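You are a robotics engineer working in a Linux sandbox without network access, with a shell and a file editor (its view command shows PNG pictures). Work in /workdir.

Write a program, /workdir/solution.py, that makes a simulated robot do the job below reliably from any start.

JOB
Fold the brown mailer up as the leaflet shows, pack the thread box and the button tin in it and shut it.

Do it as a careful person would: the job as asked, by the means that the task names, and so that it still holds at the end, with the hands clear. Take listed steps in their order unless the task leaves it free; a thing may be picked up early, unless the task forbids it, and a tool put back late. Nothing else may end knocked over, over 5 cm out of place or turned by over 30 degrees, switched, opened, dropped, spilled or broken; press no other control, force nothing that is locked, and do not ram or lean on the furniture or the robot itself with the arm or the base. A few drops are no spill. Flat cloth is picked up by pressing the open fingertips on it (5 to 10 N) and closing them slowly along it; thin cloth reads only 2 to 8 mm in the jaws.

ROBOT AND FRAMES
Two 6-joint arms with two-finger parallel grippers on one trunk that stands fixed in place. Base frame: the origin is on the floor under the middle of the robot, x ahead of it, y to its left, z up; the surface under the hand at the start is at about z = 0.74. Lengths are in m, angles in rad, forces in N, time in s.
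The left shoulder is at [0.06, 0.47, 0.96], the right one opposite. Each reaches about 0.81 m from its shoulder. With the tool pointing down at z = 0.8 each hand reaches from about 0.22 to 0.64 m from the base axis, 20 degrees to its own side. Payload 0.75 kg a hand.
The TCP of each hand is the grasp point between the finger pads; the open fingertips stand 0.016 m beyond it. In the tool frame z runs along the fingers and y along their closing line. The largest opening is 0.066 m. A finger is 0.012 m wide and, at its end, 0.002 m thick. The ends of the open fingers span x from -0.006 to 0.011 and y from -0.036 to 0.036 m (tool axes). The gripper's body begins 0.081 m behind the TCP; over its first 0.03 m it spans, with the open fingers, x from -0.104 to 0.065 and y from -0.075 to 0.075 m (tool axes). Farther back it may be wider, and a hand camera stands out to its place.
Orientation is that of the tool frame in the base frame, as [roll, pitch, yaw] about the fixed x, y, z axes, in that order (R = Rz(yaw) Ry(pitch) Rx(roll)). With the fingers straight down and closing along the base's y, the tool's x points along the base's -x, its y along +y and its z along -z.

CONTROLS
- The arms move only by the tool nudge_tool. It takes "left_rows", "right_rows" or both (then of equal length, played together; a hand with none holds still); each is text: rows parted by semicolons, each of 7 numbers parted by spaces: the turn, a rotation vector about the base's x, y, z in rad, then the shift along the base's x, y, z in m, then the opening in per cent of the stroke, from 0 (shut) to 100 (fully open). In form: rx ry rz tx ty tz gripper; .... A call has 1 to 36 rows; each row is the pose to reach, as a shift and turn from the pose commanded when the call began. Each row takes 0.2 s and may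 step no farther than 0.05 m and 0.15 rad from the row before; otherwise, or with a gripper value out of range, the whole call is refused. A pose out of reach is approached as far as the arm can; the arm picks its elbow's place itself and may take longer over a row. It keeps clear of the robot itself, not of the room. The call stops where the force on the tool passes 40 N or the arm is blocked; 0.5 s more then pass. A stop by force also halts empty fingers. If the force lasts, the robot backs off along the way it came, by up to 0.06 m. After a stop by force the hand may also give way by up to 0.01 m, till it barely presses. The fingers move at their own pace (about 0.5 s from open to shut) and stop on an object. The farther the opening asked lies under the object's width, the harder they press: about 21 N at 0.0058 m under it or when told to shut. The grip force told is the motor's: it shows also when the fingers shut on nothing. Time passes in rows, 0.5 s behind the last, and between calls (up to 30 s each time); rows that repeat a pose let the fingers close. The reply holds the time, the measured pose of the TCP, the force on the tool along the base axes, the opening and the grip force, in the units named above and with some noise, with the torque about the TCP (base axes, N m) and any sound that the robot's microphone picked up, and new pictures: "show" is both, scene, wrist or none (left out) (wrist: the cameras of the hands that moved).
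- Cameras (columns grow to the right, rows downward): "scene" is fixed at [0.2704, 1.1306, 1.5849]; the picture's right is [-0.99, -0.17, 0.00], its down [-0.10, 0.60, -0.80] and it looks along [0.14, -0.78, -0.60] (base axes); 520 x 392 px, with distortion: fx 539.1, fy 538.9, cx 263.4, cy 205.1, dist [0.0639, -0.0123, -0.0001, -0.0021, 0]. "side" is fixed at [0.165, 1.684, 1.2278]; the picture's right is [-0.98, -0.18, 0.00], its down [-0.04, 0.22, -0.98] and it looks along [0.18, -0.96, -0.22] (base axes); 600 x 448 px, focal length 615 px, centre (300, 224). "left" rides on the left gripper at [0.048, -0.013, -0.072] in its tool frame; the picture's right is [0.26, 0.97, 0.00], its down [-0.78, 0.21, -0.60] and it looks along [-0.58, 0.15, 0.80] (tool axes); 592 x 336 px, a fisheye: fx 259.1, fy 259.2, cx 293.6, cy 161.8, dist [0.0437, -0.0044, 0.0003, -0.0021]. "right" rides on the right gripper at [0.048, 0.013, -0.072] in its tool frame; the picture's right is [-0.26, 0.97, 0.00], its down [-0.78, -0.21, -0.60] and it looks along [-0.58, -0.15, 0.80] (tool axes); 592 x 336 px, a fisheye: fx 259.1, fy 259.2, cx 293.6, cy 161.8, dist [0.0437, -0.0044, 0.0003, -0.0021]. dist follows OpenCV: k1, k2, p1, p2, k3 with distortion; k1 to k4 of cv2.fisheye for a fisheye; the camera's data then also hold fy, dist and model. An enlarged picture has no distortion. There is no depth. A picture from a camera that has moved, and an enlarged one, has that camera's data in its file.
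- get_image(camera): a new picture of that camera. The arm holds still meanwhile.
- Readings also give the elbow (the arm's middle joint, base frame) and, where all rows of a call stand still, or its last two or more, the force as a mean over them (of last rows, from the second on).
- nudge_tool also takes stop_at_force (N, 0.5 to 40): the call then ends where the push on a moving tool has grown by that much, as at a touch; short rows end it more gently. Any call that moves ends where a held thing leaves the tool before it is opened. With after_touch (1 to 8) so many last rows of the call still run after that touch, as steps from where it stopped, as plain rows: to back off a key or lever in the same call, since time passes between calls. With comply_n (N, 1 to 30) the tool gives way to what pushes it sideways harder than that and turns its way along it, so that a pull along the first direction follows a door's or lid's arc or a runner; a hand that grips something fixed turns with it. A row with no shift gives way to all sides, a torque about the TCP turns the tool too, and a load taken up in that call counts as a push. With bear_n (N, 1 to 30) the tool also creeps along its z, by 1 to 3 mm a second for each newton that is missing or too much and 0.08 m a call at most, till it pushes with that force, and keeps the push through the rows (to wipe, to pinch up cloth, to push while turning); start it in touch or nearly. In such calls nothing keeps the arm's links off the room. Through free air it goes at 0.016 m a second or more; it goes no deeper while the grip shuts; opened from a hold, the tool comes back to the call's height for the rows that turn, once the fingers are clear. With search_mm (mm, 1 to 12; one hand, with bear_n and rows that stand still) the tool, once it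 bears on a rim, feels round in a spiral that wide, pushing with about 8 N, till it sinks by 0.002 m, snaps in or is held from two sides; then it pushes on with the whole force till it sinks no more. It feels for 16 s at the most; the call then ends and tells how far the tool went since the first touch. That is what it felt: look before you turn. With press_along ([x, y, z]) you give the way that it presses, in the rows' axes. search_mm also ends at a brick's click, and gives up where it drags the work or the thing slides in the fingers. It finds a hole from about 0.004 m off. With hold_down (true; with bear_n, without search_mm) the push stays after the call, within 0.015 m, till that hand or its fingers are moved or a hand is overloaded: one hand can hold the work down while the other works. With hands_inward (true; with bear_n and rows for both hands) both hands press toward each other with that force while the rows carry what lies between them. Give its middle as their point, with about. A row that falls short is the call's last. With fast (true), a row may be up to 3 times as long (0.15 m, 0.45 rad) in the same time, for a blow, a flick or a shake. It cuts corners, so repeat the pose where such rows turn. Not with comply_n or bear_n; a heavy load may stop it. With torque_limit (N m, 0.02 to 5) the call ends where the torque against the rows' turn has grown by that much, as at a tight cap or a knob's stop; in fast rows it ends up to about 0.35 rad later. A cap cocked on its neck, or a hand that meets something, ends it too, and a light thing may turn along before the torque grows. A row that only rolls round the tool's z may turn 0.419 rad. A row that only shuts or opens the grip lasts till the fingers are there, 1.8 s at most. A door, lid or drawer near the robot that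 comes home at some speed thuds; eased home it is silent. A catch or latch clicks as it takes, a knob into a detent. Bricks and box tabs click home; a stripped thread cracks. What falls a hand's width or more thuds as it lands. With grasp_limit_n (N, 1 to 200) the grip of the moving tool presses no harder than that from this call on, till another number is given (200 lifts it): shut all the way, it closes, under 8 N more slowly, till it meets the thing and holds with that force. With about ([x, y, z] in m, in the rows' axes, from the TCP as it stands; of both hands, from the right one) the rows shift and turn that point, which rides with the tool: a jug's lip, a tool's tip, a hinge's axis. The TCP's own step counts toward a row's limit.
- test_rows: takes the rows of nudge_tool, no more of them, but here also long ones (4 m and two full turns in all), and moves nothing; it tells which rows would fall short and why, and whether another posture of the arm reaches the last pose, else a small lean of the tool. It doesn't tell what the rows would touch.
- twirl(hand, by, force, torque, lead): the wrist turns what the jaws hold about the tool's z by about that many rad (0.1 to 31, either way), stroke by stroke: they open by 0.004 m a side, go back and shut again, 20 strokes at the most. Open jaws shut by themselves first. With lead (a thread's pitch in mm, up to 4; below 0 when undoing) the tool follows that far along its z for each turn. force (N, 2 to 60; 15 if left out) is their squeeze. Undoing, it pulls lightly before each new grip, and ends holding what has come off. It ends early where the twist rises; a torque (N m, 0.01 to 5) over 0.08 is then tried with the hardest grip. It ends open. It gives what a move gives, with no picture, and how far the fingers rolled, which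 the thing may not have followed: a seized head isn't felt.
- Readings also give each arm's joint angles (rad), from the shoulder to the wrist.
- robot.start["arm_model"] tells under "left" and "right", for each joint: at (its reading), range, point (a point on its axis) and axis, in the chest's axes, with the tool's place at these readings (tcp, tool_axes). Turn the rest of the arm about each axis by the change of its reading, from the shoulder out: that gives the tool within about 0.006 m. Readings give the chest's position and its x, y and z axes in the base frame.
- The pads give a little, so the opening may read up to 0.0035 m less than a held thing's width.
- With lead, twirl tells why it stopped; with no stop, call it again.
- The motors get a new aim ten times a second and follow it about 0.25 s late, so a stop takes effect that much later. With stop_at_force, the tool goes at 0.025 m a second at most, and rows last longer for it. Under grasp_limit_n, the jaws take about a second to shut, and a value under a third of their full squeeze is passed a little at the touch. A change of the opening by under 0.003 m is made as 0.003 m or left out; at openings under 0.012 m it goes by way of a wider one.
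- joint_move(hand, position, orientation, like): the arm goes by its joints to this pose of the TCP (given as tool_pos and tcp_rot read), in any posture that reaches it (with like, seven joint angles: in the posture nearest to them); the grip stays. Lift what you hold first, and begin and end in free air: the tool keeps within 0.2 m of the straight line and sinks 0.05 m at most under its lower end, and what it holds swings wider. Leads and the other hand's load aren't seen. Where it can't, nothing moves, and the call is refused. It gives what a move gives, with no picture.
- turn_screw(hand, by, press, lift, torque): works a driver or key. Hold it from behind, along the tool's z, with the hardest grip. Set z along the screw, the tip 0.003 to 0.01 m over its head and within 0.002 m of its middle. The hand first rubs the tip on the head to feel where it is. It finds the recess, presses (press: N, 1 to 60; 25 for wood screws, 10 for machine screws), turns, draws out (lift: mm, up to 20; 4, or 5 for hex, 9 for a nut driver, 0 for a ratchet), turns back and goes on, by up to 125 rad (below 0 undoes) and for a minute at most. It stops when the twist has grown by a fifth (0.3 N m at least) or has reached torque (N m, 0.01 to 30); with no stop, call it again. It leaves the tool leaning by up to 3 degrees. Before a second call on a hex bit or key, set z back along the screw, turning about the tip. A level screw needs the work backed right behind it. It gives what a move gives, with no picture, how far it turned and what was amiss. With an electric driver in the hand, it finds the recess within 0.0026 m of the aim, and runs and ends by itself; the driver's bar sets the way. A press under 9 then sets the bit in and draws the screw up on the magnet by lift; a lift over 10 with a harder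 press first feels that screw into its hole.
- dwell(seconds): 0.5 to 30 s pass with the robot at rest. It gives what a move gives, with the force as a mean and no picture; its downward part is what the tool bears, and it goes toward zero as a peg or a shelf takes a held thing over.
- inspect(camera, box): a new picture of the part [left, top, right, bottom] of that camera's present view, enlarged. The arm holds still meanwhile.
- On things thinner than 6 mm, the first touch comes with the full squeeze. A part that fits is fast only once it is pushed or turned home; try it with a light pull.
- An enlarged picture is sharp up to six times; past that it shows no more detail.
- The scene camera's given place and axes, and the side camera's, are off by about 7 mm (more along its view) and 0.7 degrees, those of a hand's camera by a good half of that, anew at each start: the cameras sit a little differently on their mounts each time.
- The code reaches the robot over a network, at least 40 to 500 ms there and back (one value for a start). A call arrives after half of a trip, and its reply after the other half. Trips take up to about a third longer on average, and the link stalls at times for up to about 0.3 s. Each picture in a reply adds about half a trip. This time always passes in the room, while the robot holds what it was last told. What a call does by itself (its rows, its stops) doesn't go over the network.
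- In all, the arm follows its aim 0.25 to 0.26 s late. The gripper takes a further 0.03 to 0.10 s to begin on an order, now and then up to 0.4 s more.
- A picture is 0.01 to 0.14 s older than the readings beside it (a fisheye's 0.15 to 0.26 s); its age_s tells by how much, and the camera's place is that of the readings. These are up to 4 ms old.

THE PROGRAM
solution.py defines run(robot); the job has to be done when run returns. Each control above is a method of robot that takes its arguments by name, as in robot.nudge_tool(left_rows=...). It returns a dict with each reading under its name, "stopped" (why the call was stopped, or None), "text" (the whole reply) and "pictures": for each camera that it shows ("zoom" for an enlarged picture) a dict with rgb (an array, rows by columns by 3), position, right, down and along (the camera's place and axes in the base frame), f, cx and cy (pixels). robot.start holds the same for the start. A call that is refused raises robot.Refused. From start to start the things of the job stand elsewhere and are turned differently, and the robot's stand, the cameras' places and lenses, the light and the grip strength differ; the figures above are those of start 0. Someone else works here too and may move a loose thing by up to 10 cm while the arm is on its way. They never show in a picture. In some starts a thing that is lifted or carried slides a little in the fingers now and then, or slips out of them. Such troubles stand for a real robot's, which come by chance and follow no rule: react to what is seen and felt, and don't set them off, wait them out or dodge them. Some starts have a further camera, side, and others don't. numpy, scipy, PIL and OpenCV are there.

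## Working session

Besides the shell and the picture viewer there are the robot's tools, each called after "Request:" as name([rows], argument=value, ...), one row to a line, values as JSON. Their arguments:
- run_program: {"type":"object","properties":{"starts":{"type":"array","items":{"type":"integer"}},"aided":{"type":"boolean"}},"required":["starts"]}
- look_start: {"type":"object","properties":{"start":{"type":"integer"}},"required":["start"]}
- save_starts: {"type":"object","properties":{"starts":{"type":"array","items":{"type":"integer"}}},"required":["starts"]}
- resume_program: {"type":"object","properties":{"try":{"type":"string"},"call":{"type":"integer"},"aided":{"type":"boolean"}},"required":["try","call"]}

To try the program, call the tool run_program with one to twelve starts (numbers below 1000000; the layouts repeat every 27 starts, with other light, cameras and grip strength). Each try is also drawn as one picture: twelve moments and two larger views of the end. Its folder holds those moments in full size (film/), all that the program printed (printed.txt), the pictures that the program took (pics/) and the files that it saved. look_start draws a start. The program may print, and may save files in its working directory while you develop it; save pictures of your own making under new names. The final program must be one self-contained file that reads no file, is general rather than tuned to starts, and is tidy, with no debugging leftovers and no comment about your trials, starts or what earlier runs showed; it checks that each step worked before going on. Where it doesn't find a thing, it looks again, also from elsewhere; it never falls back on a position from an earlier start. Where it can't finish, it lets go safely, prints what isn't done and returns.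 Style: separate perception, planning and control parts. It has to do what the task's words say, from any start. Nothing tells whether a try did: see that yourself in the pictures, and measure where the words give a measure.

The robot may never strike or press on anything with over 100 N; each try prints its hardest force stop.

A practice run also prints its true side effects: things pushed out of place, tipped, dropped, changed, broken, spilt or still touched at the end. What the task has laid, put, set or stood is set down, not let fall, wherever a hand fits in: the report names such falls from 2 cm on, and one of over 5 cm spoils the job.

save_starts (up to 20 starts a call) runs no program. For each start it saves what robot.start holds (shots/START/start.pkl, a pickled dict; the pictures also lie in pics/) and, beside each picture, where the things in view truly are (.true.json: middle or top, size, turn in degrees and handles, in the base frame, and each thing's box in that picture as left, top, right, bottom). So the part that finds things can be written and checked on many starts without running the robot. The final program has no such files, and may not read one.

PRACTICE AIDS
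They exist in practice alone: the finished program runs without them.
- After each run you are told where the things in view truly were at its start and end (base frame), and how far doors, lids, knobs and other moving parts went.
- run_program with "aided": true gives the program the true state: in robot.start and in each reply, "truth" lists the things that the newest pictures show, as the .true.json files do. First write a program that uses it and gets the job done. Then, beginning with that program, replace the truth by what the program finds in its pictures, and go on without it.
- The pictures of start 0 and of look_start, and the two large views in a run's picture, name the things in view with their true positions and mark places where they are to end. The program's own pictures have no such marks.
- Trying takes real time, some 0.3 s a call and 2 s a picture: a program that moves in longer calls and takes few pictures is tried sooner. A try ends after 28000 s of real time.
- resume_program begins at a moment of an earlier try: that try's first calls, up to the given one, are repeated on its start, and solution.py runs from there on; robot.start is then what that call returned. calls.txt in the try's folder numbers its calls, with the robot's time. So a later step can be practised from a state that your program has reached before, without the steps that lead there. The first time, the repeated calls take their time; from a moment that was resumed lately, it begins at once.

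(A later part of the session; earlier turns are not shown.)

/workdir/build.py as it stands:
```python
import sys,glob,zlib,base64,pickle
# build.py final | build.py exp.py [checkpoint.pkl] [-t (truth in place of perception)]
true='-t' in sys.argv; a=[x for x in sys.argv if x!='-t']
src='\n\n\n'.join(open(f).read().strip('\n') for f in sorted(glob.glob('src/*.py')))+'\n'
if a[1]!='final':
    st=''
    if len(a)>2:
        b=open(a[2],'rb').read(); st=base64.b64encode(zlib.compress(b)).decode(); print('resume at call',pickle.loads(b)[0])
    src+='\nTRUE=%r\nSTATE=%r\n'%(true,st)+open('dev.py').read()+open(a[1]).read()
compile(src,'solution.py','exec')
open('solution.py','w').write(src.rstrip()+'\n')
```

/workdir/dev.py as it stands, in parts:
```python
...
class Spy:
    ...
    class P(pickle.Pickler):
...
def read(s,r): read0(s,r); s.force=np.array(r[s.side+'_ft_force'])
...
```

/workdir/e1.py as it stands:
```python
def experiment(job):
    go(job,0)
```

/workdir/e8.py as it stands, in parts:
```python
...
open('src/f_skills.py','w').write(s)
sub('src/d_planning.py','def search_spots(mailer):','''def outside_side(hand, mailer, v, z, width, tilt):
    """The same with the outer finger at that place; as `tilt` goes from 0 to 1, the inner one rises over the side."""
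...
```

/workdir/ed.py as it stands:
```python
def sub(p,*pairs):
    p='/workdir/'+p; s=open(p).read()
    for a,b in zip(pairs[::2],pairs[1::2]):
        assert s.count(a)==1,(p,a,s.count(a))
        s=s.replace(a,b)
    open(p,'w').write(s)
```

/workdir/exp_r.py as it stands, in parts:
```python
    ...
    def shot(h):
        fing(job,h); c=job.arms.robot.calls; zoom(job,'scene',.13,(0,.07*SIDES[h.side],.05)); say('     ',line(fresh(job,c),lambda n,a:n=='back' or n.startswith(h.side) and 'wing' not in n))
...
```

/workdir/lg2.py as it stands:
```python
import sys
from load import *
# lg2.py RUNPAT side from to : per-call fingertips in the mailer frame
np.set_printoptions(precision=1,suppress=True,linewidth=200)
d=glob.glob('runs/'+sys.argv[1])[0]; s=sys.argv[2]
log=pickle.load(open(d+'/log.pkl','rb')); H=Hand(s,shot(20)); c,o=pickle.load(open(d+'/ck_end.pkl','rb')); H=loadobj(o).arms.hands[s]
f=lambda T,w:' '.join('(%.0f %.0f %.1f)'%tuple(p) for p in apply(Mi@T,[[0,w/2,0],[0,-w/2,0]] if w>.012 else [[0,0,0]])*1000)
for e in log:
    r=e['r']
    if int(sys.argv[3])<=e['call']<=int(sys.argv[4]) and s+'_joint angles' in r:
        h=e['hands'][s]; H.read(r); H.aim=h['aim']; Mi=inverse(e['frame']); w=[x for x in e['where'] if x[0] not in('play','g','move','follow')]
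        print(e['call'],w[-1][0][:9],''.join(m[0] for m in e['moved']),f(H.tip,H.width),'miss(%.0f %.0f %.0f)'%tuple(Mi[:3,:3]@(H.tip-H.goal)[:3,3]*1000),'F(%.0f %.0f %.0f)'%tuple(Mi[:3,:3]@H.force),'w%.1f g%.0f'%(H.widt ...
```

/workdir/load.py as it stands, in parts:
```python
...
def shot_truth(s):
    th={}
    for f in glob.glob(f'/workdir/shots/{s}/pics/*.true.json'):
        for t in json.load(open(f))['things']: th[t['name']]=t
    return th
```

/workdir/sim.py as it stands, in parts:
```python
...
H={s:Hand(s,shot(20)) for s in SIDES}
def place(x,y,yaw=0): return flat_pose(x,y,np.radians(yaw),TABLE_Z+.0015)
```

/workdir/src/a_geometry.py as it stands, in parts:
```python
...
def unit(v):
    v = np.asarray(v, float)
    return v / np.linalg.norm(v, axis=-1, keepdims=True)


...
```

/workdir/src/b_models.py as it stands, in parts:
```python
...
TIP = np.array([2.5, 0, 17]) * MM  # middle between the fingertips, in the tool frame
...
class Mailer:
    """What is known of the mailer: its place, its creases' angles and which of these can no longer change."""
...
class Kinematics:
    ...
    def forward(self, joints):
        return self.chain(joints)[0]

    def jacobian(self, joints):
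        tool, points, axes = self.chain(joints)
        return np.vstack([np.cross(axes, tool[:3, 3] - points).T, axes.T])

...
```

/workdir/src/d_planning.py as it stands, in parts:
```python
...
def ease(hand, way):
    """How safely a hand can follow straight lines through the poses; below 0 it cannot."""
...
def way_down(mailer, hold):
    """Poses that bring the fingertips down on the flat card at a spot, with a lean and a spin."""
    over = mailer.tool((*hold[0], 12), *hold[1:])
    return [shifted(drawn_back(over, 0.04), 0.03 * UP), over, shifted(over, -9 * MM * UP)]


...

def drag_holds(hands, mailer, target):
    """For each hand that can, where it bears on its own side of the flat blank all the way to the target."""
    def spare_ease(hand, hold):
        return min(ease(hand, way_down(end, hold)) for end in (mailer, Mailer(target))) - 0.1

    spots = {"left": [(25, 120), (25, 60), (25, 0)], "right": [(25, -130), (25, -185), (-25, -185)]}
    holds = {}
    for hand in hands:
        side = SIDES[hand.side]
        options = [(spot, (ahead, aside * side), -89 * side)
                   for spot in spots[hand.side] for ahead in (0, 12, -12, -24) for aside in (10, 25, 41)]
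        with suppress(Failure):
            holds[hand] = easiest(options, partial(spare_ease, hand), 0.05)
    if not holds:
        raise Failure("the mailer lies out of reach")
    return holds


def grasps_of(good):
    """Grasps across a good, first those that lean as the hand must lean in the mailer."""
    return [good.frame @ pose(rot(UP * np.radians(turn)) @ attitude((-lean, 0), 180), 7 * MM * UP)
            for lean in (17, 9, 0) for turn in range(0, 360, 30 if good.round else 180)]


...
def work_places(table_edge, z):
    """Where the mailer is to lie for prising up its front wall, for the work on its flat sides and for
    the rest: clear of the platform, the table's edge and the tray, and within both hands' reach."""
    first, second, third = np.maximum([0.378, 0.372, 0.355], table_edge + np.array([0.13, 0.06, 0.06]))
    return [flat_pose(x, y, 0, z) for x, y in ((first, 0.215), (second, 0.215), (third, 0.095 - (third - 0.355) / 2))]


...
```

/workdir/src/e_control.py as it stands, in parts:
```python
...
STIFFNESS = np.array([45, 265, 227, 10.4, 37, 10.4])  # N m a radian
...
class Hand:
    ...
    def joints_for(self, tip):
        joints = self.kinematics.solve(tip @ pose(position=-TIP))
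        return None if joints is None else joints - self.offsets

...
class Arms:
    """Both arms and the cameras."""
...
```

```bash
cd /workdir && cat sim.py | head -30; grep -n "TIP\b" src/a_geometry.py src/b_models.py | head -4; grep -n "def jacobian" -A8 src/*.py; cat > t_d5.py <<'E'
from sim import *
def wedge(H,q,way):
    J=H.kinematics.jacobian(q); lever=H.kinematics.forward(q)[:3,:3]@TIP
    Jt=J[:3]+np.cross(J[3:].T,lever).T
    c=Jt@(Jt[2]/STIFFNESS)
    return unit(way)@c/c[2], 1e-3/c[2]
for n in (10,7,14,23):
    t=shot_truth(n); m=t['brown mailer']; A=Arms(type('R',(),{'start':shot(n)})); P=work_places(.2,.7415)
    M=Mailer(place(*m['centre'][:2],m['yaw']+90)); h=A.left
    print(n,m['centre'],m['yaw']+90,drag_holds(A.hands.values(),M,P[0]).values())
    for spot in [(25,120),(25,60)]:
        out=[]
        for ahead in (0,12,-12,-24):
            for aside in (10,25,41):
                hold=(spot,(ahead,aside),-89); a,b=(way_down(x,hold) for x in (M,Mailer(P[0])))
                e=min(ease(h,a),ease(h,b))
                if e>0.1: out.append('%d,%d:e%.2f w%.2f k%.1f'%(ahead,aside,e,*wedge(h,h.joints_for(a[-1]),(b[-1]-a[-1])[:3,3])))
        print('  ',spot,' | '.join(out))
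E
python3 t_d5.py
```

```text
from load import *
from scipy.spatial import cKDTree, ConvexHull
def surf(V,step=3.):
    V=np.array(V,float); H=ConvexHull(V); out=[]
    for s in H.simplices:
        a,b,c=V[s]; n=int(max(np.linalg.norm(b-a),np.linalg.norm(c-a),np.linalg.norm(c-b))/step)+1
        out+=[a+(b-a)*i/n+(c-a)*j/n for i in range(n+1) for j in range(n+1-i)]
    P=np.array(out); _,k=np.unique(np.round(P/step*1.3),axis=0,return_index=True); return np.vstack([V,P[k]])
def slab(*levels): return [(x-2.5,y,-h) for h,xs,ys in levels for x in xs for y in ys]
FING=surf(slab((0,(-2.4,7.5),(.3,2.5)),(62,(-26,20),(6,27)),(86,(-20,16),(6,27))),2.)
BODY={'rail':surf(slab((86,(-27,27),(-76,76)),(116,(-27,27),(-76,76))),5),'motor':surf(slab((116,(-35,30),(-25,25)),(225,(-35,30),(-28,28))),7),
      'd405':surf(slab((113,(-110,-62),(-22,22)),(158,(-100,-30),(-22,22))),6)}
CAM={s:surf(slab((80,(40,66),(-13*k-12,-13*k+12)),(105,(27,62),(-13*k-12,-13*k+12))),5) for s,k in SIDES.items()}
def parts(side,tip,w):
    P={'f+':FING+[0,w/2,0],'f-':(FING+[0,w/2,0])*[1,-1,1],'cam':CAM[side],**BODY}
    return {k:apply(tip,v*MM) for k,v in P.items()}
def arm_points(hand,q):
    _,pts,_=hand.kinematics.chain(q); return np.linspace(pts[2],pts[4],12)
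def panel_dist(name,frame,P):
    q=apply(inverse(frame),P); o=PANELS[name].outline[:,:2]; a=o; d=np.roll(o,-1,0)-o
    t=np.clip(((q[:,None,:2]-a)*d).sum(-1)/(d*d).sum(-1),0,1); e=np.linalg.norm(q[:,None,:2]-a-t[...,None]*d,axis=-1).min(1)
    e=np.where(inside_outline(PANELS[name].outline,q),0,e); z=np.abs(q[:,2])-.0015
    return np.where(e>0,np.hypot(e,np.maximum(z,0)),z)
def platform_dist(P):
    return np.hypot(np.maximum(P[:,0]-.17,0),np.maximum(P[:,2]-.833,0)+np.maximum(.785-P[:,2],0)).min()
def contacts(side,tip,w,frame,angles,limit=6,skip=()):
    out={}; F=panel_frames(angles)
    for k,P in parts(side,tip,w).items():
        z=(P[:,2].min()-TABLE_Z)*1000
        if z<limit and k[0]!='f': out[k,'table']=z
src/b_models.py:6:TIP = np.array([2.5, 0, 17]) * MM  # middle between the fingertips, in the tool frame
src/b_models.py:252:    def jacobian(self, joints):
src/b_models.py-253-        tool, points, axes = self.chain(joints)
src/b_models.py-254-        return np.vstack([np.cross(axes, tool[:3, 3] - points).T, axes.T])
src/b_models.py-255-
src/b_models.py-256-    def solve(self, tool):
src/b_models.py-257-        """Joint angles for a pose, elbow up and wrist bent down; None if it is too far."""
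src/b_models.py-258-        reach = apply(tool, self.wrist) - self.shoulder
src/b_models.py-259-        span = np.linalg.norm(reach)
src/b_models.py-260-        if not 0.1 < span < self.upper + self.fore - 2 * MM:
10 [0.298, 0.212, 0.741] 18.0 dict_values([((25, 120), (0, 10), -89), ((25, -130), (0, -41), 89)])
   (25, 120) 0,10:e0.20 w1.47 k2.9 | 0,25:e0.15 w0.90 k2.1 | 12,10:e0.42 w0.58 k2.6 | 12,25:e0.34 w0.57 k1.9 | 12,41:e0.26 w0.46 k1.3
   (25, 60) 0,10:e0.26 w1.19 k2.0 | 0,25:e0.22 w0.76 k1.7 | 12,10:e0.51 w0.56 k1.9 | 12,25:e0.45 w0.59 k1.5 | 12,41:e0.45 w0.59 k1.1
7 [0.328, 0.25, 0.741] 11.0 dict_values([((25, 120), (0, 10), -89), ((25, -130), (-12, -41), 89)])
   (25, 120) 0,10:e0.32 w1.42 k2.4 | 0,25:e0.40 w1.19 k1.9 | 0,41:e0.24 w0.96 k1.2 | 12,10:e0.60 w0.91 k2.2 | 12,25:e0.62 w1.00 k1.6 | 12,41:e0.57 w0.88 k1.1
   (25, 60) 0,10:e0.34 w1.33 k1.9 | 0,25:e0.35 w1.14 k1.6 | 0,41:e0.28 w1.00 k1.1 | 12,10:e0.61 w0.93 k1.7 | 12,25:e0.59 w1.02 k1.4 | 12,41:e0.56 w0.93 k1.0
14 [0.296, 0.182, 0.741] 18.0 dict_values([((25, 120), (0, 10), -89), ((25, -130), (0, -41), 89)])
   (25, 120) 0,10:e0.21 w1.09 k2.5 | 0,25:e0.13 w0.51 k1.9 | 12,10:e0.40 w0.28 k2.3 | 12,25:e0.32 w0.27 k1.8 | 12,41:e0.24 w0.28 k1.2
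   (25, 60) 0,10:e0.28 w0.75 k1.8 | 0,25:e0.19 w0.37 k1.6 | 12,10:e0.51 w0.20 k1.7 | 12,25:e0.43 w0.25 k1.4 | 12,41:e0.43 w0.34 k1.0 | -12,10:e0.14 w0.57 k1.7
23 [0.25, 0.172, 0.741] -12.0 dict_values([((25, 120), (0, 10), -89)])
   (25, 120) 0,10:e0.37 w0.46 k2.2 | 0,25:e0.45 w0.07 k1.7 | 0,41:e0.33 w0.04 k1.1 | 12,10:e0.65 w-0.23 k1.9 | 12,25:e0.65 w-0.28 k1.4 | 12,41:e0.57 w-0.13 k1.0 | -12,25:e0.11 w0.20 k1.6
   (25, 60) 0,10:e0.34 w0.33 k1.8 | 0,25:e0.39 w0.07 k1.5 | 0,41:e0.37 w0.06 k1.0 | 12,10:e0.55 w-0.27 k1.6 | 12,25:e0.61 w-0.25 k1.2 | 12,41:e0.56 w-0.08 k0.9 | -12,25:e0.20 w0.09 k1.4
```

```bash
cd /workdir && cat > t_d6.py <<'E'
from sim import *
import inspect
def wedge(H,q,way):
    J=H.kinematics.jacobian(q); lever=H.kinematics.forward(q)[:3,:3]@TIP
    Jt=J[:3]+np.cross(J[3:].T,lever).T
    c=Jt@(Jt[2]/STIFFNESS)
    return unit(way)@c/c[2], 1e-3/c[2]
s=open('src/d_planning.py').read(); s=s[s.index('def drag_holds'):s.index('def grasps_of')]
exec(s.replace('def drag_holds','def new_holds').replace('for ahead in (0, 12, -12, -24) for aside in (10, 25, 41)','for ahead in (12, 0, -12, -24) for aside in (25, 10, 41)'))
for n in range(27):
    t=shot_truth(n); m=t['brown mailer']; A=Arms(type('R',(),{'start':shot(n)})); P=work_places(.2,.7415)
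    M=Mailer(place(*m['centre'][:2],m['yaw']+90)); out='%2d'%n
    D=[f(A.hands.values(),M,P[0]) for f in (drag_holds,new_holds)]
    for h in A.hands.values():
        for H in D:
            if h not in H: out+=' | -'; continue
            hold=H[h]; a,b=(way_down(x,hold) for x in (M,Mailer(P[0])))
            if H is D[1] and D[0].get(h)==hold: out+=' | same'; continue
            out+=' | %d %d,%d e%.2f w%.1f k%.1f'%(hold[0][1],*hold[1],min(ease(h,a),ease(h,b)),*wedge(h,h.joints_for(a[-1]),(b[-1]-a[-1])[:3,3]))
    print(out)
E
python3 t_d6.py
```

```text
 0 | 120 0,10 e0.32 w0.4 k1.7 | 120 12,25 e0.50 w-0.1 k1.3 | -130 -12,-25 e0.22 w0.5 k0.4 | same
 1 | 120 0,10 e0.35 w0.8 k2.0 | 120 12,25 e0.63 w0.1 k1.4 | -130 0,-41 e0.22 w0.5 k0.4 | same
 2 | 120 0,10 e0.51 w-0.7 k0.8 | 120 12,25 e0.41 w-0.9 k0.6 | -130 0,-41 e0.22 w0.8 k0.6 | same
 3 | 120 0,10 e0.47 w-0.4 k1.4 | 120 12,25 e0.65 w-0.8 k1.0 | -130 0,-41 e0.22 w0.6 k0.4 | same
 4 | 120 0,10 e0.45 w-0.2 k1.6 | 120 12,25 e0.65 w-0.8 k1.1 | - | -
 5 | 120 0,10 e0.34 w-0.3 k1.5 | 120 12,25 e0.45 w-0.5 k1.2 | -130 0,-41 e0.22 w0.8 k0.5 | same
 6 | 120 0,10 e0.51 w-0.6 k1.1 | 120 12,25 e0.58 w-0.9 k0.8 | -185 12,-25 e0.17 w0.9 k1.0 | same
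 7 | 120 0,10 e0.32 w1.4 k2.4 | 120 12,25 e0.62 w1.0 k1.6 | -130 -12,-41 e0.19 w-0.3 k0.4 | same
 8 | 120 0,10 e0.51 w-0.9 k1.2 | 120 12,25 e0.62 w-1.0 k0.9 | -130 0,-41 e0.21 w0.3 k0.4 | same
 9 | 120 0,10 e0.51 w-0.6 k1.2 | 120 12,25 e0.58 w-0.9 k0.8 | -185 12,-25 e0.17 w0.9 k0.9 | same
10 | 120 0,10 e0.20 w1.5 k2.9 | 120 12,25 e0.34 w0.6 k1.9 | -130 0,-41 e0.16 w-0.1 k0.3 | same
11 | 120 0,10 e0.39 w-0.4 k1.3 | 120 12,25 e0.50 w-0.6 k1.1 | -130 0,-41 e0.22 w0.7 k0.4 | same
12 | 120 0,10 e0.44 w-0.5 k1.3 | 120 12,25 e0.63 w-0.8 k1.0 | -130 -12,-25 e0.18 w0.2 k0.4 | same
13 | 120 0,10 e0.30 w0.2 k1.7 | 120 12,25 e0.45 w-0.2 k1.3 | -130 0,-41 e0.17 w0.6 k0.3 | same
14 | 120 0,10 e0.21 w1.1 k2.5 | 120 12,25 e0.32 w0.3 k1.8 | -130 0,-41 e0.22 w0.4 k0.4 | same
15 | 120 0,10 e0.50 w-0.8 k0.9 | 120 12,25 e0.44 w-0.9 k0.6 | -130 0,-41 e0.22 w0.7 k0.6 | same
16 | 120 0,10 e0.51 w-0.8 k1.1 | 120 12,25 e0.46 w-1.0 k0.8 | -130 -12,-25 e0.22 w0.7 k0.6 | same
17 | 120 0,10 e0.51 w-0.7 k0.9 | 120 12,25 e0.58 w-0.8 k0.7 | -130 0,-41 e0.22 w0.7 k0.6 | same
18 | 120 0,10 e0.44 w-0.5 k1.2 | 120 12,25 e0.56 w-0.7 k1.0 | -130 0,-41 e0.22 w0.6 k0.4 | same
19 | 120 0,10 e0.51 w-0.6 k1.1 | 120 12,25 e0.60 w-0.9 k0.8 | -130 0,-41 e0.22 w0.8 k0.7 | same
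20 | 120 0,10 e0.40 w-0.3 k1.4 | 120 12,25 e0.54 w-0.6 k1.1 | -130 0,-41 e0.22 w0.7 k0.5 | same
21 | 120 0,10 e0.50 w-0.5 k1.4 | 120 12,25 e0.63 w-0.9 k1.0 | -130 0,-41 e0.22 w0.6 k0.5 | same
22 | 120 0,10 e0.38 w0.2 k1.8 | 120 12,25 e0.65 w-0.4 k1.3 | -130 0,-41 e0.22 w0.5 k0.6 | same
23 | 120 0,10 e0.37 w0.5 k2.2 | 120 12,25 e0.65 w-0.3 k1.4 | - | -
24 | 120 0,10 e0.32 w0.3 k1.7 | 120 12,25 e0.49 w-0.2 k1.3 | -130 0,-41 e0.17 w0.6 k0.3 | same
25 | 120 0,10 e0.33 w0.6 k2.0 | 120 12,25 e0.59 w0.0 k1.4 | -130 0,-41 e0.22 w0.5 k0.4 | same
26 | 120 0,10 e0.50 w-0.6 k1.0 | 120 12,25 e0.52 w-0.7 k0.8 | -130 0,-41 e0.22 w0.6 k0.4 | same
```

```bash
cd /workdir && cat > t_tmp.py <<'E'
from ed import sub
sub('src/d_planning.py','''    """For each hand that can, where it bears on its own side of the flat blank all the way to the target."""
''','''    """For each hand that can, where it bears on its own side of the flat blank all the way to the target.
    Leaning fingers come first: under a folded arm, friction would wedge upright ones against the table."""
''','for ahead in (0, 12, -12, -24) for aside in (10, 25, 41)','for ahead in (12, 0, -12, -24) for aside in (25, 10, 41)')
E
python3 t_tmp.py && python3 lint.py && python3 build.py e1.py; python3 lg2.py 105_start907 left 69 84; python3 lg2.py 105_start911 left 67 83
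```

```text
unused [('run', 2146), ('hold_flat', 1373), ('hold_floor', 1376), ('hold_front', 1379), ('hold_side', 1384), ('hold_ear', 1389)]
triple blank []
69 call l (-53 26 9.5) (-119 26 5.1) miss(-2 2 -1) F(1 0 4) w65.8 g0  
70 call l (-49 20 11.7) (-115 20 6.9) miss(2 -4 1) F(-3 3 1) w65.8 g0  
71 call l (-51 25 11.4) (-117 25 6.8) miss(-0 1 0) F(5 -5 -6) w65.8 g0  
72 call l (-53 27 2.4) (-119 26 -2.0) miss(-2 3 1) F(1 -1 16) w66.0 g0  
73 call l (-46 24 2.2) (-112 25 -1.8) miss(-2 0 -1) F(-7 6 4) w66.0 g0  
74 call l (-45 24 2.3) (-111 25 -2.0) miss(-2 1 -1) F(1 -3 12) w66.0 g1  
75 call l (-46 26 0.9) (-111 25 -2.0) miss(-2 1 -0) F(-4 1 18) w65.5 g0  
76 call l (-45 26 1.2) (-110 25 -1.6) miss(-1 1 0) F(-4 1 18) w65.0 g6  
77 call l (-46 26 1.0) (-111 25 -0.8) miss(-2 1 0) F(-8 2 18) w65.0 g7  
78 call l (-45 26 0.8) (-110 25 -1.2) miss(-2 1 0) F(-2 -3 20) w65.0 g6  
79 call l (-45 26 1.0) (-110 25 7.4) miss(-2 1 0) F(-13 6 19) w64.8 g5  
80 call l (-44 26 1.9) (-93 25 40.2) miss(-0 1 -1) F(-15 2 24) w61.7 g5  
81 call l (-53 26 17.8) (-92 25 51.1) miss(-2 2 -1) F(3 -2 -0) w51.5 g0 row 2 (left hand): the held thing left the tool;  
82 call  (-53 27 17.6) (-92 26 51.0) miss(-2 2 -2) F(3 -2 -0) w51.5 g0  
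83 call  (-54 27 19.3) (-93 26 53.0) miss(-3 3 0) F(8 -3 -7) w51.5 g0  
84 call lr (-54 27 19.1) (-93 26 52.7) miss(-3 2 0) F(8 -4 -6) w51.5 g0  
67 call l (-53 25 49.6) (-118 25 45.1) miss(-1 1 -3) F(1 -1 4) w66.0 g0  
68 call l (-53 25 8.3) (-119 25 3.9) miss(-2 1 -3) F(-0 -1 4) w66.0 g0  
69 call l (-50 23 12.1) (-116 24 7.1) miss(1 -0 1) F(-1 0 -6) w66.0 g0  
70 call l (-49 23 3.5) (-114 23 -1.6) miss(3 -1 2) F(-5 6 13) w66.0 g0  
71 call l (-44 24 2.8) (-110 24 -1.5) miss(-1 0 -1) F(-7 7 7) w66.0 g0  
72 call l (-45 26 0.8) (-110 25 -1.7) miss(-1 1 -1) F(-3 1 18) w65.8 g0  
73 call l (-45 26 0.3) (-110 25 -2.0) miss(-1 1 -1) F(-3 0 21) w65.3 g7  
74 call l (-45 26 0.1) (-110 25 -1.6) miss(-1 2 -1) F(-7 5 21) w65.0 g5  
75 call l (-45 25 0.7) (-109 24 -1.4) miss(-1 1 0) F(-5 1 20) w65.0 g6  
76 call l (-45 26 0.5) (-109 25 7.0) miss(-1 1 -0) F(-11 7 18) w64.8 g5  
77 call l (-44 26 1.5) (-92 25 39.9) miss(0 2 -1) F(-12 3 24) w61.7 g5  
78 call l (-52 26 19.7) (-92 26 53.3) miss(-1 2 1) F(-3 2 0) w51.7 g0 row 2 (left hand): the held thing left the tool;  
79 call  (-52 26 19.7) (-92 26 53.3) miss(-1 2 1) F(-3 1 1) w51.7 g0  
80 call  (-52 26 19.8) (-92 26 53.4) miss(-2 2 1) F(3 -2 -5) w51.7 g0  
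81 call lr (-52 26 19.8) (-92 26 53.4) miss(-2 2 1) F(3 -2 -4) w51.7 g0  
82 call l (-47 23 57.0) (-113 23 57.0) miss(1 -1 1) F(6 -6 -4) w65.8 g0  
83 call l (23 147 187.5) (10 104 235.8) miss(1 1 0) F(0 -0 -5) w65.8 g0  
```

Request:
run_program(starts=[901,550,266,250,35], aided=true)

```text
start 901: the program ran to its end; ended at 198 s after 139 calls; force stops 4, the hardest at 66 N; side effects: none; picture: runs/106_start901/film.png
truly, at the start (base frame, m): brown mailer middle [0.298, 0.212, 0.741], turned -72.0 degrees; thread box middle [0.484, -0.131, 0.753], turned -102.0 degrees; brown mailer inside top [0.301, 0.214, 0.743], turned -72.0 degrees; button tin middle [0.4, -0.12, 0.752], turned -88.0 degrees; goods tray middle [0.445, -0.126, 0.746], turned -98.0 degrees; brown mailer lid middle [0.45, 0.263, 0.741], turned to -0.0 degrees (shut 90.0, open 0.0); brown mailer left lid wing middle [0.419, 0.356, 0.741], turned to 0.0 degrees (shut 90.0, open 0.0); brown mailer right inner wall middle [0.355, 0.039, 0.741], turned to -0.0 degrees (shut 90.0, open 0.0); brown mailer tuck flap middle [0.522, 0.287, 0.741], turned to -0.0 degrees (shut 90.0, open 0.0); brown mailer back wall middle [0.375, 0.238, 0.741], turned to -0.0 degrees (shut 90.0, open 0.0); brown mailer left back ear middle [0.339, 0.339, 0.741], turned to 0.0 degrees (shut 90.0, open 0.0); brown mailer right wall top middle [0.345, 0.069, 0.741], turned to -0.0 degrees (shut 90.0, open 0.0); brown mailer right lid wing middle [0.481, 0.17, 0.741], turned to 0.0 degrees (shut 90.0, open 0.0); brown mailer right outer wall middle [0.335, 0.1, 0.741], turned to -0.0 degrees (shut 90.0, open 0.0); brown mailer right front ear middle [0.256, 0.085, 0.741], turned to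 -0.0 degrees (shut 90.0, open 0.0); brown mailer left outer wall middle [0.261, 0.324, 0.741], turned to -0.0 degrees (shut 90.0, open 0.0)
truly, at the end (base frame, m): brown mailer middle [0.315, 0.203, 0.742], turned -74.0 degrees; thread box middle [0.484, -0.131, 0.753], turned -102.0 degrees; brown mailer inside top [0.319, 0.204, 0.743], turned -74.0 degrees; button tin middle [0.4, -0.12, 0.752], turned -88.0 degrees; brown mailer right wall top middle [0.355, 0.058, 0.742], turned to 0.3 degrees (shut 90.0, open 0.0); brown mailer right outer wall middle [0.346, 0.089, 0.742], turned to -0.0 degrees (shut 90.0, open 0.0); brown mailer right inner wall middle [0.364, 0.027, 0.742], turned to -0.0 degrees (shut 90.0, open 0.0); brown mailer right front ear middle [0.267, 0.078, 0.742], turned to 0.0 degrees (shut 90.0, open 0.0); brown mailer left back ear middle [0.363, 0.328, 0.742], turned to 0.0 degrees (shut 90.0, open 0.0); brown mailer left outer wall middle [0.283, 0.317, 0.742], turned to 0.0 degrees (shut 90.0, open 0.0); brown mailer left wall top middle [0.274, 0.348, 0.742], turned to 0.8 degrees (shut 90.0, open 0.0); brown mailer left inner wall middle [0.266, 0.379, 0.742], turned to -0.0 degrees (shut 90.0, open 0.0); brown mailer right back ear middle [0.42, 0.121, 0.742], turned to 0.0 degrees (shut 90.0, open 0.0); brown mailer left lid wing middle [0.443, 0.341, 0.742], turned to 0.0 degrees (shut 90.0, open 0.0); brown mailer left front ear middle [0.209, 0.285, 0.742], turned to 0.0 degrees (shut 90.0, open 0.0); brown mailer front wall middle [0.237, 0.182, 0.742], turned to 0.1 degrees (shut 90.0, open 0.0)
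truly, parts that move: brown mailer lid turns from 90 (shut) to 0 (open) degrees: -0 at the start, -0 to -0 on the way, -0 at the end; brown mailer left lid wing turns from 90 (shut) to 0 (open) degrees: 0 at the start, 0 to 0 on the way, 0 at the end; brown mailer right inner wall turns from 90 (shut) to 0 (open) degrees: -0 at the start, -0 to -0 on the way, -0 at the end; brown mailer tuck flap turns from 90 (shut) to 0 (open) degrees: -0 at the start, -0 to -0 on the way, -0 at the end; brown mailer back wall turns from 90 (shut) to 0 (open) degrees: -0 at the start, -0 to -0 on the way, -0 at the end; brown mailer left back ear turns from 90 (shut) to 0 (open) degrees: 0 at the start, 0 to 0 on the way, 0 at the end; brown mailer right wall top turns from 90 (shut) to 0 (open) degrees: -0 at the start, -0 to 0.3 on the way, 0.3 at the end; brown mailer right lid wing turns from 90 (shut) to 0 (open) degrees: 0 at the start, 0 to 0 on the way, 0 at the end
step 0 FAILURE Failure stopped in row 2 (left hand): the force on the tool passed its limit at 46 N (the readings experiment:2295 go:2286 carry_out:2135

start 550: the program ran to its end; ended at 201 s after 140 calls; force stops 4, the hardest at 60 N; side effects: none; picture: runs/106_start550/film.png
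truly, at the start (base frame, m): brown mailer middle [0.298, 0.212, 0.741], turned -72.0 degrees; thread box middle [0.484, -0.131, 0.753], turned -102.0 degrees; brown mailer inside top [0.301, 0.214, 0.743], turned -72.0 degrees; button tin middle [0.4, -0.12, 0.752], turned -88.0 degrees; goods tray middle [0.445, -0.126, 0.746], turned -98.0 degrees; brown mailer right inner wall middle [0.355, 0.039, 0.741], turned to -0.0 degrees (shut 90.0, open 0.0); brown mailer right wall top middle [0.345, 0.069, 0.741], turned to -0.0 degrees (shut 90.0, open 0.0); brown mailer right outer wall middle [0.335, 0.1, 0.741], turned to -0.0 degrees (shut 90.0, open 0.0); brown mailer right front ear middle [0.256, 0.085, 0.741], turned to -0.0 degrees (shut 90.0, open 0.0); brown mailer back wall middle [0.375, 0.238, 0.741], turned to -0.0 degrees (shut 90.0, open 0.0); brown mailer right back ear middle [0.407, 0.135, 0.741], turned to 0.0 degrees (shut 90.0, open 0.0); brown mailer lid middle [0.45, 0.263, 0.741], turned to -0.0 degrees (shut 90.0, open 0.0); brown mailer left back ear middle [0.339, 0.339, 0.741], turned to 0.0 degrees (shut 90.0, open 0.0); brown mailer front wall middle [0.221, 0.187, 0.741], turned to 0.0 degrees (shut 90.0, open 0.0); brown mailer right lid wing middle [0.481, 0.17, 0.741], turned to 0.0 degrees (shut 90.0, open 0.0); brown mailer left outer wall middle [0.261, 0.324, 0.741], turned to -0.0 degrees (shut 90.0, open 0.0)
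truly, at the end (base frame, m): brown mailer middle [0.312, 0.204, 0.741], turned -74.0 degrees; thread box middle [0.484, -0.131, 0.753], turned -102.0 degrees; brown mailer inside top [0.315, 0.205, 0.743], turned -74.0 degrees; button tin middle [0.4, -0.12, 0.752], turned -88.0 degrees; brown mailer right wall top middle [0.352, 0.059, 0.742], turned to 0.3 degrees (shut 90.0, open 0.0); brown mailer right outer wall middle [0.344, 0.091, 0.742], turned to 0.0 degrees (shut 90.0, open 0.0); brown mailer right inner wall middle [0.361, 0.028, 0.742], turned to -0.0 degrees (shut 90.0, open 0.0); brown mailer left back ear middle [0.359, 0.329, 0.742], turned to 0.0 degrees (shut 90.0, open 0.0); brown mailer right front ear middle [0.264, 0.079, 0.742], turned to 0.0 degrees (shut 90.0, open 0.0); brown mailer left outer wall middle [0.28, 0.318, 0.742], turned to 0.0 degrees (shut 90.0, open 0.0); brown mailer left wall top middle [0.271, 0.349, 0.742], turned to 0.8 degrees (shut 90.0, open 0.0); brown mailer left inner wall middle [0.262, 0.38, 0.742], turned to -0.0 degrees (shut 90.0, open 0.0); brown mailer right back ear middle [0.417, 0.122, 0.742], turned to 0.0 degrees (shut 90.0, open 0.0); brown mailer left lid wing middle [0.439, 0.342, 0.742], turned to 0.0 degrees (shut 90.0, open 0.0); brown mailer left front ear middle [0.206, 0.286, 0.742], turned to 0.0 degrees (shut 90.0, open 0.0); brown mailer back wall middle [0.39, 0.226, 0.742], turned to 0.0 degrees (shut 90.0, open 0.0)
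truly, parts that move: brown mailer right inner wall turns from 90 (shut) to 0 (open) degrees: -0 at the start, -0 to -0 on the way, -0 at the end; brown mailer right wall top turns from 90 (shut) to 0 (open) degrees: -0 at the start, -0 to 0.3 on the way, 0.3 at the end; brown mailer right outer wall turns from 90 (shut) to 0 (open) degrees: -0 at the start, -0 to -0 on the way, 0 at the end; brown mailer right front ear turns from 90 (shut) to 0 (open) degrees: -0 at the start, -0 to -0 on the way, 0 at the end; brown mailer back wall turns from 90 (shut) to 0 (open) degrees: -0 at the start, -0 to -0 on the way, 0 at the end; brown mailer right back ear turns from 90 (shut) to 0 (open) degrees: 0 at the start, 0 to 0 on the way, 0 at the end; brown mailer lid turns from 90 (shut) to 0 (open) degrees: -0 at the start, -0 to -0 on the way, 0 at the end; brown mailer left back ear turns from 90 (shut) to 0 (open) degrees: 0 at the start, 0 to 0 on the way, 0 at the end
step 0 FAILURE Failure stopped in row 2 (left hand): the force on the tool passed its limit at 58 N (the readings experiment:2295 go:2286 carry_out:2135

start 266: the program ran to its end; ended at 221 s after 137 calls; force stops 2, the hardest at 57 N; side effects: parcel right side is still touched; picture: runs/106_start266/film.png
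truly, at the start (base frame, m): brown mailer middle [0.25, 0.172, 0.741], turned -102.0 degrees; thread box middle [0.335, -0.087, 0.753], turned 9.0 degrees; brown mailer inside top [0.254, 0.171, 0.743], turned -102.0 degrees; button tin middle [0.354, -0.17, 0.752], turned 23.0 degrees; goods tray middle [0.344, -0.126, 0.746], turned 13.0 degrees; brown mailer left back ear middle [0.351, 0.26, 0.741], turned to 0.0 degrees (shut 90.0, open 0.0); brown mailer back wall middle [0.33, 0.155, 0.741], turned to -0.0 degrees (shut 90.0, open 0.0); brown mailer left lid wing middle [0.428, 0.235, 0.741], turned to 0.0 degrees (shut 90.0, open 0.0); brown mailer lid middle [0.407, 0.138, 0.741], turned to -0.0 degrees (shut 90.0, open 0.0); brown mailer right lid wing middle [0.387, 0.042, 0.741], turned to 0.0 degrees (shut 90.0, open 0.0); brown mailer right back ear middle [0.306, 0.05, 0.741], turned to 0.0 degrees (shut 90.0, open 0.0); brown mailer right inner wall middle [0.212, -0.007, 0.741], turned to -0.0 degrees (shut 90.0, open 0.0); brown mailer left outer wall middle [0.275, 0.287, 0.741], turned to -0.0 degrees (shut 90.0, open 0.0); brown mailer right wall top middle [0.219, 0.024, 0.741], turned to -0.0 degrees (shut 90.0, open 0.0); brown mailer left wall top middle [0.282, 0.319, 0.741], turned to -0.0 degrees (shut 90.0, open 0.0); brown mailer tuck flap middle [0.481, 0.123, 0.741], turned to -0.0 degrees (shut 90.0, open 0.0)
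truly, at the end (base frame, m): brown mailer middle [0.367, 0.217, 0.742], turned -93.0 degrees; thread box middle [0.335, -0.087, 0.753], turned 9.0 degrees; brown mailer inside top [0.371, 0.216, 0.743], turned -93.0 degrees; button tin middle [0.354, -0.17, 0.752], turned 23.0 degrees; brown mailer right wall top middle [0.359, 0.066, 0.741], turned to 0.4 degrees (shut 90.0, open 0.0); brown mailer right outer wall middle [0.36, 0.099, 0.741], turned to -0.0 degrees (shut 90.0, open 0.0); brown mailer right inner wall middle [0.357, 0.034, 0.742], turned to 0.0 degrees (shut 90.0, open 0.0); brown mailer right front ear middle [0.283, 0.114, 0.75], turned to -0.0 degrees (shut 90.0, open 0.0); brown mailer right back ear middle [0.44, 0.105, 0.742], turned to 0.0 degrees (shut 90.0, open 0.0); brown mailer front wall middle [0.288, 0.221, 0.751], turned to 18.5 degrees (shut 90.0, open 0.0); brown mailer back wall middle [0.448, 0.212, 0.742], turned to -0.0 degrees (shut 90.0, open 0.0); brown mailer right lid wing middle [0.522, 0.109, 0.742], turned to 0.0 degrees (shut 90.0, open 0.0); goods tray middle [0.344, -0.126, 0.746], turned 13.0 degrees; brown mailer left wall top middle [0.376, 0.367, 0.742], turned to 0.6 degrees (shut 90.0, open 0.0); brown mailer lid middle [0.527, 0.208, 0.742], turned to 0.0 degrees (shut 90.0, open 0.0); brown mailer left outer wall middle [0.374, 0.334, 0.742], turned to 0.0 degrees (shut 90.0, open 0.0)
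truly, parts that move: brown mailer left back ear turns from 90 (shut) to 0 (open) degrees: 0 at the start, 0 to 0.1 on the way, 0.1 at the end; brown mailer back wall turns from 90 (shut) to 0 (open) degrees: -0 at the start, -0 to -0 on the way, -0 at the end; brown mailer left lid wing turns from 90 (shut) to 0 (open) degrees: 0 at the start, 0 to 0.1 on the way, 0.1 at the end; brown mailer lid turns from 90 (shut) to 0 (open) degrees: -0 at the start, -0 to -0 on the way, 0 at the end; brown mailer right lid wing turns from 90 (shut) to 0 (open) degrees: 0 at the start, 0 to 0 on the way, 0 at the end; brown mailer right back ear turns from 90 (shut) to 0 (open) degrees: 0 at the start, 0 to 0 on the way, 0 at the end; brown mailer right inner wall turns from 90 (shut) to 0 (open) degrees: -0 at the start, -0 to -0 on the way, 0 at the end; brown mailer left outer wall turns from 90 (shut) to 0 (open) degrees: -0 at the start, -0.1 to -0 on the way, 0 at the end
step 1 DONE

start 250: the program ran to its end; ended at 198 s after 115 calls; force stops 1, the hardest at 44 N; side effects: parcel right side is still touched; picture: runs/106_start250/film.png
truly, at the start (base frame, m): brown mailer middle [0.328, 0.25, 0.741], turned -79.0 degrees; thread box middle [0.426, -0.107, 0.753], turned 51.0 degrees; brown mailer inside top [0.332, 0.251, 0.743], turned -79.0 degrees; button tin middle [0.496, -0.156, 0.752], turned 65.0 degrees; brown mailer right inner wall middle [0.363, 0.071, 0.741], turned to -0.0 degrees (shut 90.0, open 0.0); goods tray middle [0.459, -0.13, 0.746], turned 55.0 degrees; brown mailer right wall top middle [0.357, 0.102, 0.741], turned to -0.0 degrees (shut 90.0, open 0.0); brown mailer right outer wall middle [0.351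, 0.134, 0.741], turned to -0.0 degrees (shut 90.0, open 0.0); brown mailer right front ear middle [0.27, 0.13, 0.741], turned to -0.0 degrees (shut 90.0, open 0.0); brown mailer back wall middle [0.408, 0.266, 0.741], turned to -0.0 degrees (shut 90.0, open 0.0); brown mailer front wall middle [0.249, 0.235, 0.741], turned to 0.0 degrees (shut 90.0, open 0.0); brown mailer left outer wall middle [0.306, 0.366, 0.741], turned to -0.0 degrees (shut 90.0, open 0.0); brown mailer right back ear middle [0.427, 0.16, 0.741], turned to 0.0 degrees (shut 90.0, open 0.0); brown mailer left back ear middle [0.386, 0.371, 0.741], turned to 0.0 degrees (shut 90.0, open 0.0); brown mailer left front ear middle [0.23, 0.341, 0.741], turned to -0.0 degrees (shut 90.0, open 0.0); brown mailer lid middle [0.486, 0.281, 0.741], turned to -0.0 degrees (shut 90.0, open 0.0)
truly, at the end (base frame, m): brown mailer middle [0.375, 0.211, 0.742], turned -90.0 degrees; thread box middle [0.426, -0.107, 0.753], turned 51.0 degrees; brown mailer inside top [0.379, 0.211, 0.743], turned -90.0 degrees; button tin middle [0.496, -0.156, 0.752], turned 65.0 degrees; brown mailer right wall top middle [0.376, 0.06, 0.741], turned to 0.3 degrees (shut 90.0, open 0.0); brown mailer right outer wall middle [0.376, 0.093, 0.741], turned to -0.0 degrees (shut 90.0, open 0.0); brown mailer right inner wall middle [0.376, 0.028, 0.742], turned to -0.0 degrees (shut 90.0, open 0.0); brown mailer right front ear middle [0.298, 0.103, 0.751], turned to 0.0 degrees (shut 90.0, open 0.0); brown mailer right back ear middle [0.455, 0.104, 0.742], turned to 0.0 degrees (shut 90.0, open 0.0); brown mailer front wall middle [0.296, 0.211, 0.751], turned to 19.0 degrees (shut 90.0, open 0.0); brown mailer back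 wall middle [0.456, 0.212, 0.742], turned to -0.0 degrees (shut 90.0, open 0.0); brown mailer right lid wing middle [0.536, 0.114, 0.742], turned to 0.0 degrees (shut 90.0, open 0.0); brown mailer left wall top middle [0.374, 0.362, 0.742], turned to 0.4 degrees (shut 90.0, open 0.0); brown mailer left outer wall middle [0.374, 0.329, 0.742], turned to 0.0 degrees (shut 90.0, open 0.0); brown mailer lid middle [0.536, 0.212, 0.742], turned to 0.0 degrees (shut 90.0, open 0.0); brown mailer left inner wall middle [0.374, 0.394, 0.742], turned to -0.0 degrees (shut 90.0, open 0.0)
truly, parts that move: brown mailer right inner wall turns from 90 (shut) to 0 (open) degrees: -0 at the start, -0 to -0 on the way, -0 at the end; brown mailer right wall top turns from 90 (shut) to 0 (open) degrees: -0 at the start, -0 to 0.3 on the way, 0.3 at the end; brown mailer right outer wall turns from 90 (shut) to 0 (open) degrees: -0 at the start, -0 to -0 on the way, -0 at the end; brown mailer right front ear turns from 90 (shut) to 0 (open) degrees: -0 at the start, -0 to -0 on the way, 0 at the end; brown mailer back wall turns from 90 (shut) to 0 (open) degrees: -0 at the start, -0 to -0 on the way, -0 at the end; brown mailer front wall turns from 90 (shut) to 0 (open) degrees: 0 at the start, 0 to 45.6 on the way, 19 at the end; brown mailer left outer wall turns from 90 (shut) to 0 (open) degrees: -0 at the start, -0 to -0 on the way, 0 at the end; brown mailer right back ear turns from 90 (shut) to 0 (open) degrees: 0 at the start, 0 to 0 on the way, 0 at the end
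step 1 DONE

start 35: the program ran to its end; ended at 141 s after 84 calls; force stops 0; side effects: parcel right side is still touched; picture: runs/106_start35/film.png
truly, at the start (base frame, m): brown mailer middle [0.404, 0.17, 0.741], turned -85.0 degrees; thread box middle [0.561, -0.13, 0.753], turned -106.0 degrees; brown mailer inside top [0.408, 0.171, 0.743], turned -85.0 degrees; button tin middle [0.478, -0.113, 0.752], turned -92.0 degrees; brown mailer front wall middle [0.324, 0.163, 0.741], turned to 0.0 degrees (shut 90.0, open 0.0); brown mailer right inner wall middle [0.421, -0.012, 0.741], turned to -0.0 degrees (shut 90.0, open 0.0); brown mailer right wall top middle [0.418, 0.02, 0.741], turned to -0.0 degrees (shut 90.0, open 0.0); brown mailer right front ear middle [0.335, 0.056, 0.741], turned to -0.0 degrees (shut 90.0, open 0.0); brown mailer left front ear middle [0.315, 0.27, 0.741], turned to -0.0 degrees (shut 90.0, open 0.0); brown mailer right outer wall middle [0.415, 0.053, 0.741], turned to -0.0 degrees (shut 90.0, open 0.0); goods tray middle [0.522, -0.122, 0.746], turned -102.0 degrees; brown mailer left outer wall middle [0.393, 0.288, 0.741], turned to -0.0 degrees (shut 90.0, open 0.0); brown mailer back wall middle [0.485, 0.178, 0.741], turned to -0.0 degrees (shut 90.0, open 0.0); brown mailer left wall top middle [0.39, 0.32, 0.741], turned to -0.0 degrees (shut 90.0, open 0.0); brown mailer right back ear middle [0.493, 0.071, 0.741], turned to 0.0 degrees (shut 90.0, open 0.0); brown mailer left back ear middle [0.473, 0.285, 0.741], turned to 0.0 degrees (shut 90.0, open 0.0)
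truly, at the end (base frame, m): brown mailer middle [0.432, 0.204, 0.742], turned -89.0 degrees; thread box middle [0.561, -0.13, 0.753], turned -106.0 degrees; brown mailer inside top [0.436, 0.204, 0.743], turned -89.0 degrees; button tin middle [0.478, -0.113, 0.752], turned -92.0 degrees; brown mailer right wall top middle [0.436, 0.053, 0.741], turned to 0.4 degrees (shut 90.0, open 0.0); brown mailer right outer wall middle [0.435, 0.086, 0.741], turned to -0.0 degrees (shut 90.0, open 0.0); brown mailer right inner wall middle [0.437, 0.021, 0.742], turned to -0.0 degrees (shut 90.0, open 0.0); brown mailer right front ear middle [0.357, 0.094, 0.75], turned to 0.0 degrees (shut 90.0, open 0.0); brown mailer right back ear middle [0.514, 0.098, 0.742], turned to 0.0 degrees (shut 90.0, open 0.0); brown mailer front wall middle [0.353, 0.202, 0.75], turned to 17.7 degrees (shut 90.0, open 0.0); brown mailer back wall middle [0.513, 0.206, 0.742], turned to -0.0 degrees (shut 90.0, open 0.0); brown mailer right lid wing middle [0.595, 0.109, 0.742], turned to 0.0 degrees (shut 90.0, open 0.0); goods tray middle [0.522, -0.122, 0.746], turned -102.0 degrees; brown mailer lid middle [0.593, 0.208, 0.741], turned to 0.0 degrees (shut 90.0, open 0.0); brown mailer left wall top middle [0.429, 0.355, 0.742], turned to 0.2 degrees (shut 90.0, open 0.0); brown mailer left outer wall middle [0.429, 0.322, 0.742], turned to 0.0 degrees (shut 90.0, open 0.0)
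truly, parts that move: brown mailer front wall turns from 90 (shut) to 0 (open) degrees: 0 at the start, 0 to 44.6 on the way, 17.7 at the end; brown mailer right inner wall turns from 90 (shut) to 0 (open) degrees: -0 at the start, -0 to -0 on the way, -0 at the end; brown mailer right wall top turns from 90 (shut) to 0 (open) degrees: -0 at the start, -0 to 0.4 on the way, 0.4 at the end; brown mailer right front ear turns from 90 (shut) to 0 (open) degrees: -0 at the start, -0 to -0 on the way, 0 at the end; brown mailer left front ear turns from 90 (shut) to 0 (open) degrees: -0 at the start, -0 to -0 on the way, 0 at the end; brown mailer right outer wall turns from 90 (shut) to 0 (open) degrees: -0 at the start, -0 to -0 on the way, -0 at the end; brown mailer left outer wall turns from 90 (shut) to 0 (open) degrees: -0 at the start, -0 to -0 on the way, 0 at the end; brown mailer back wall turns from 90 (shut) to 0 (open) degrees: -0 at the start, -0 to -0 on the way, -0 at the end
step 1 DONE
```

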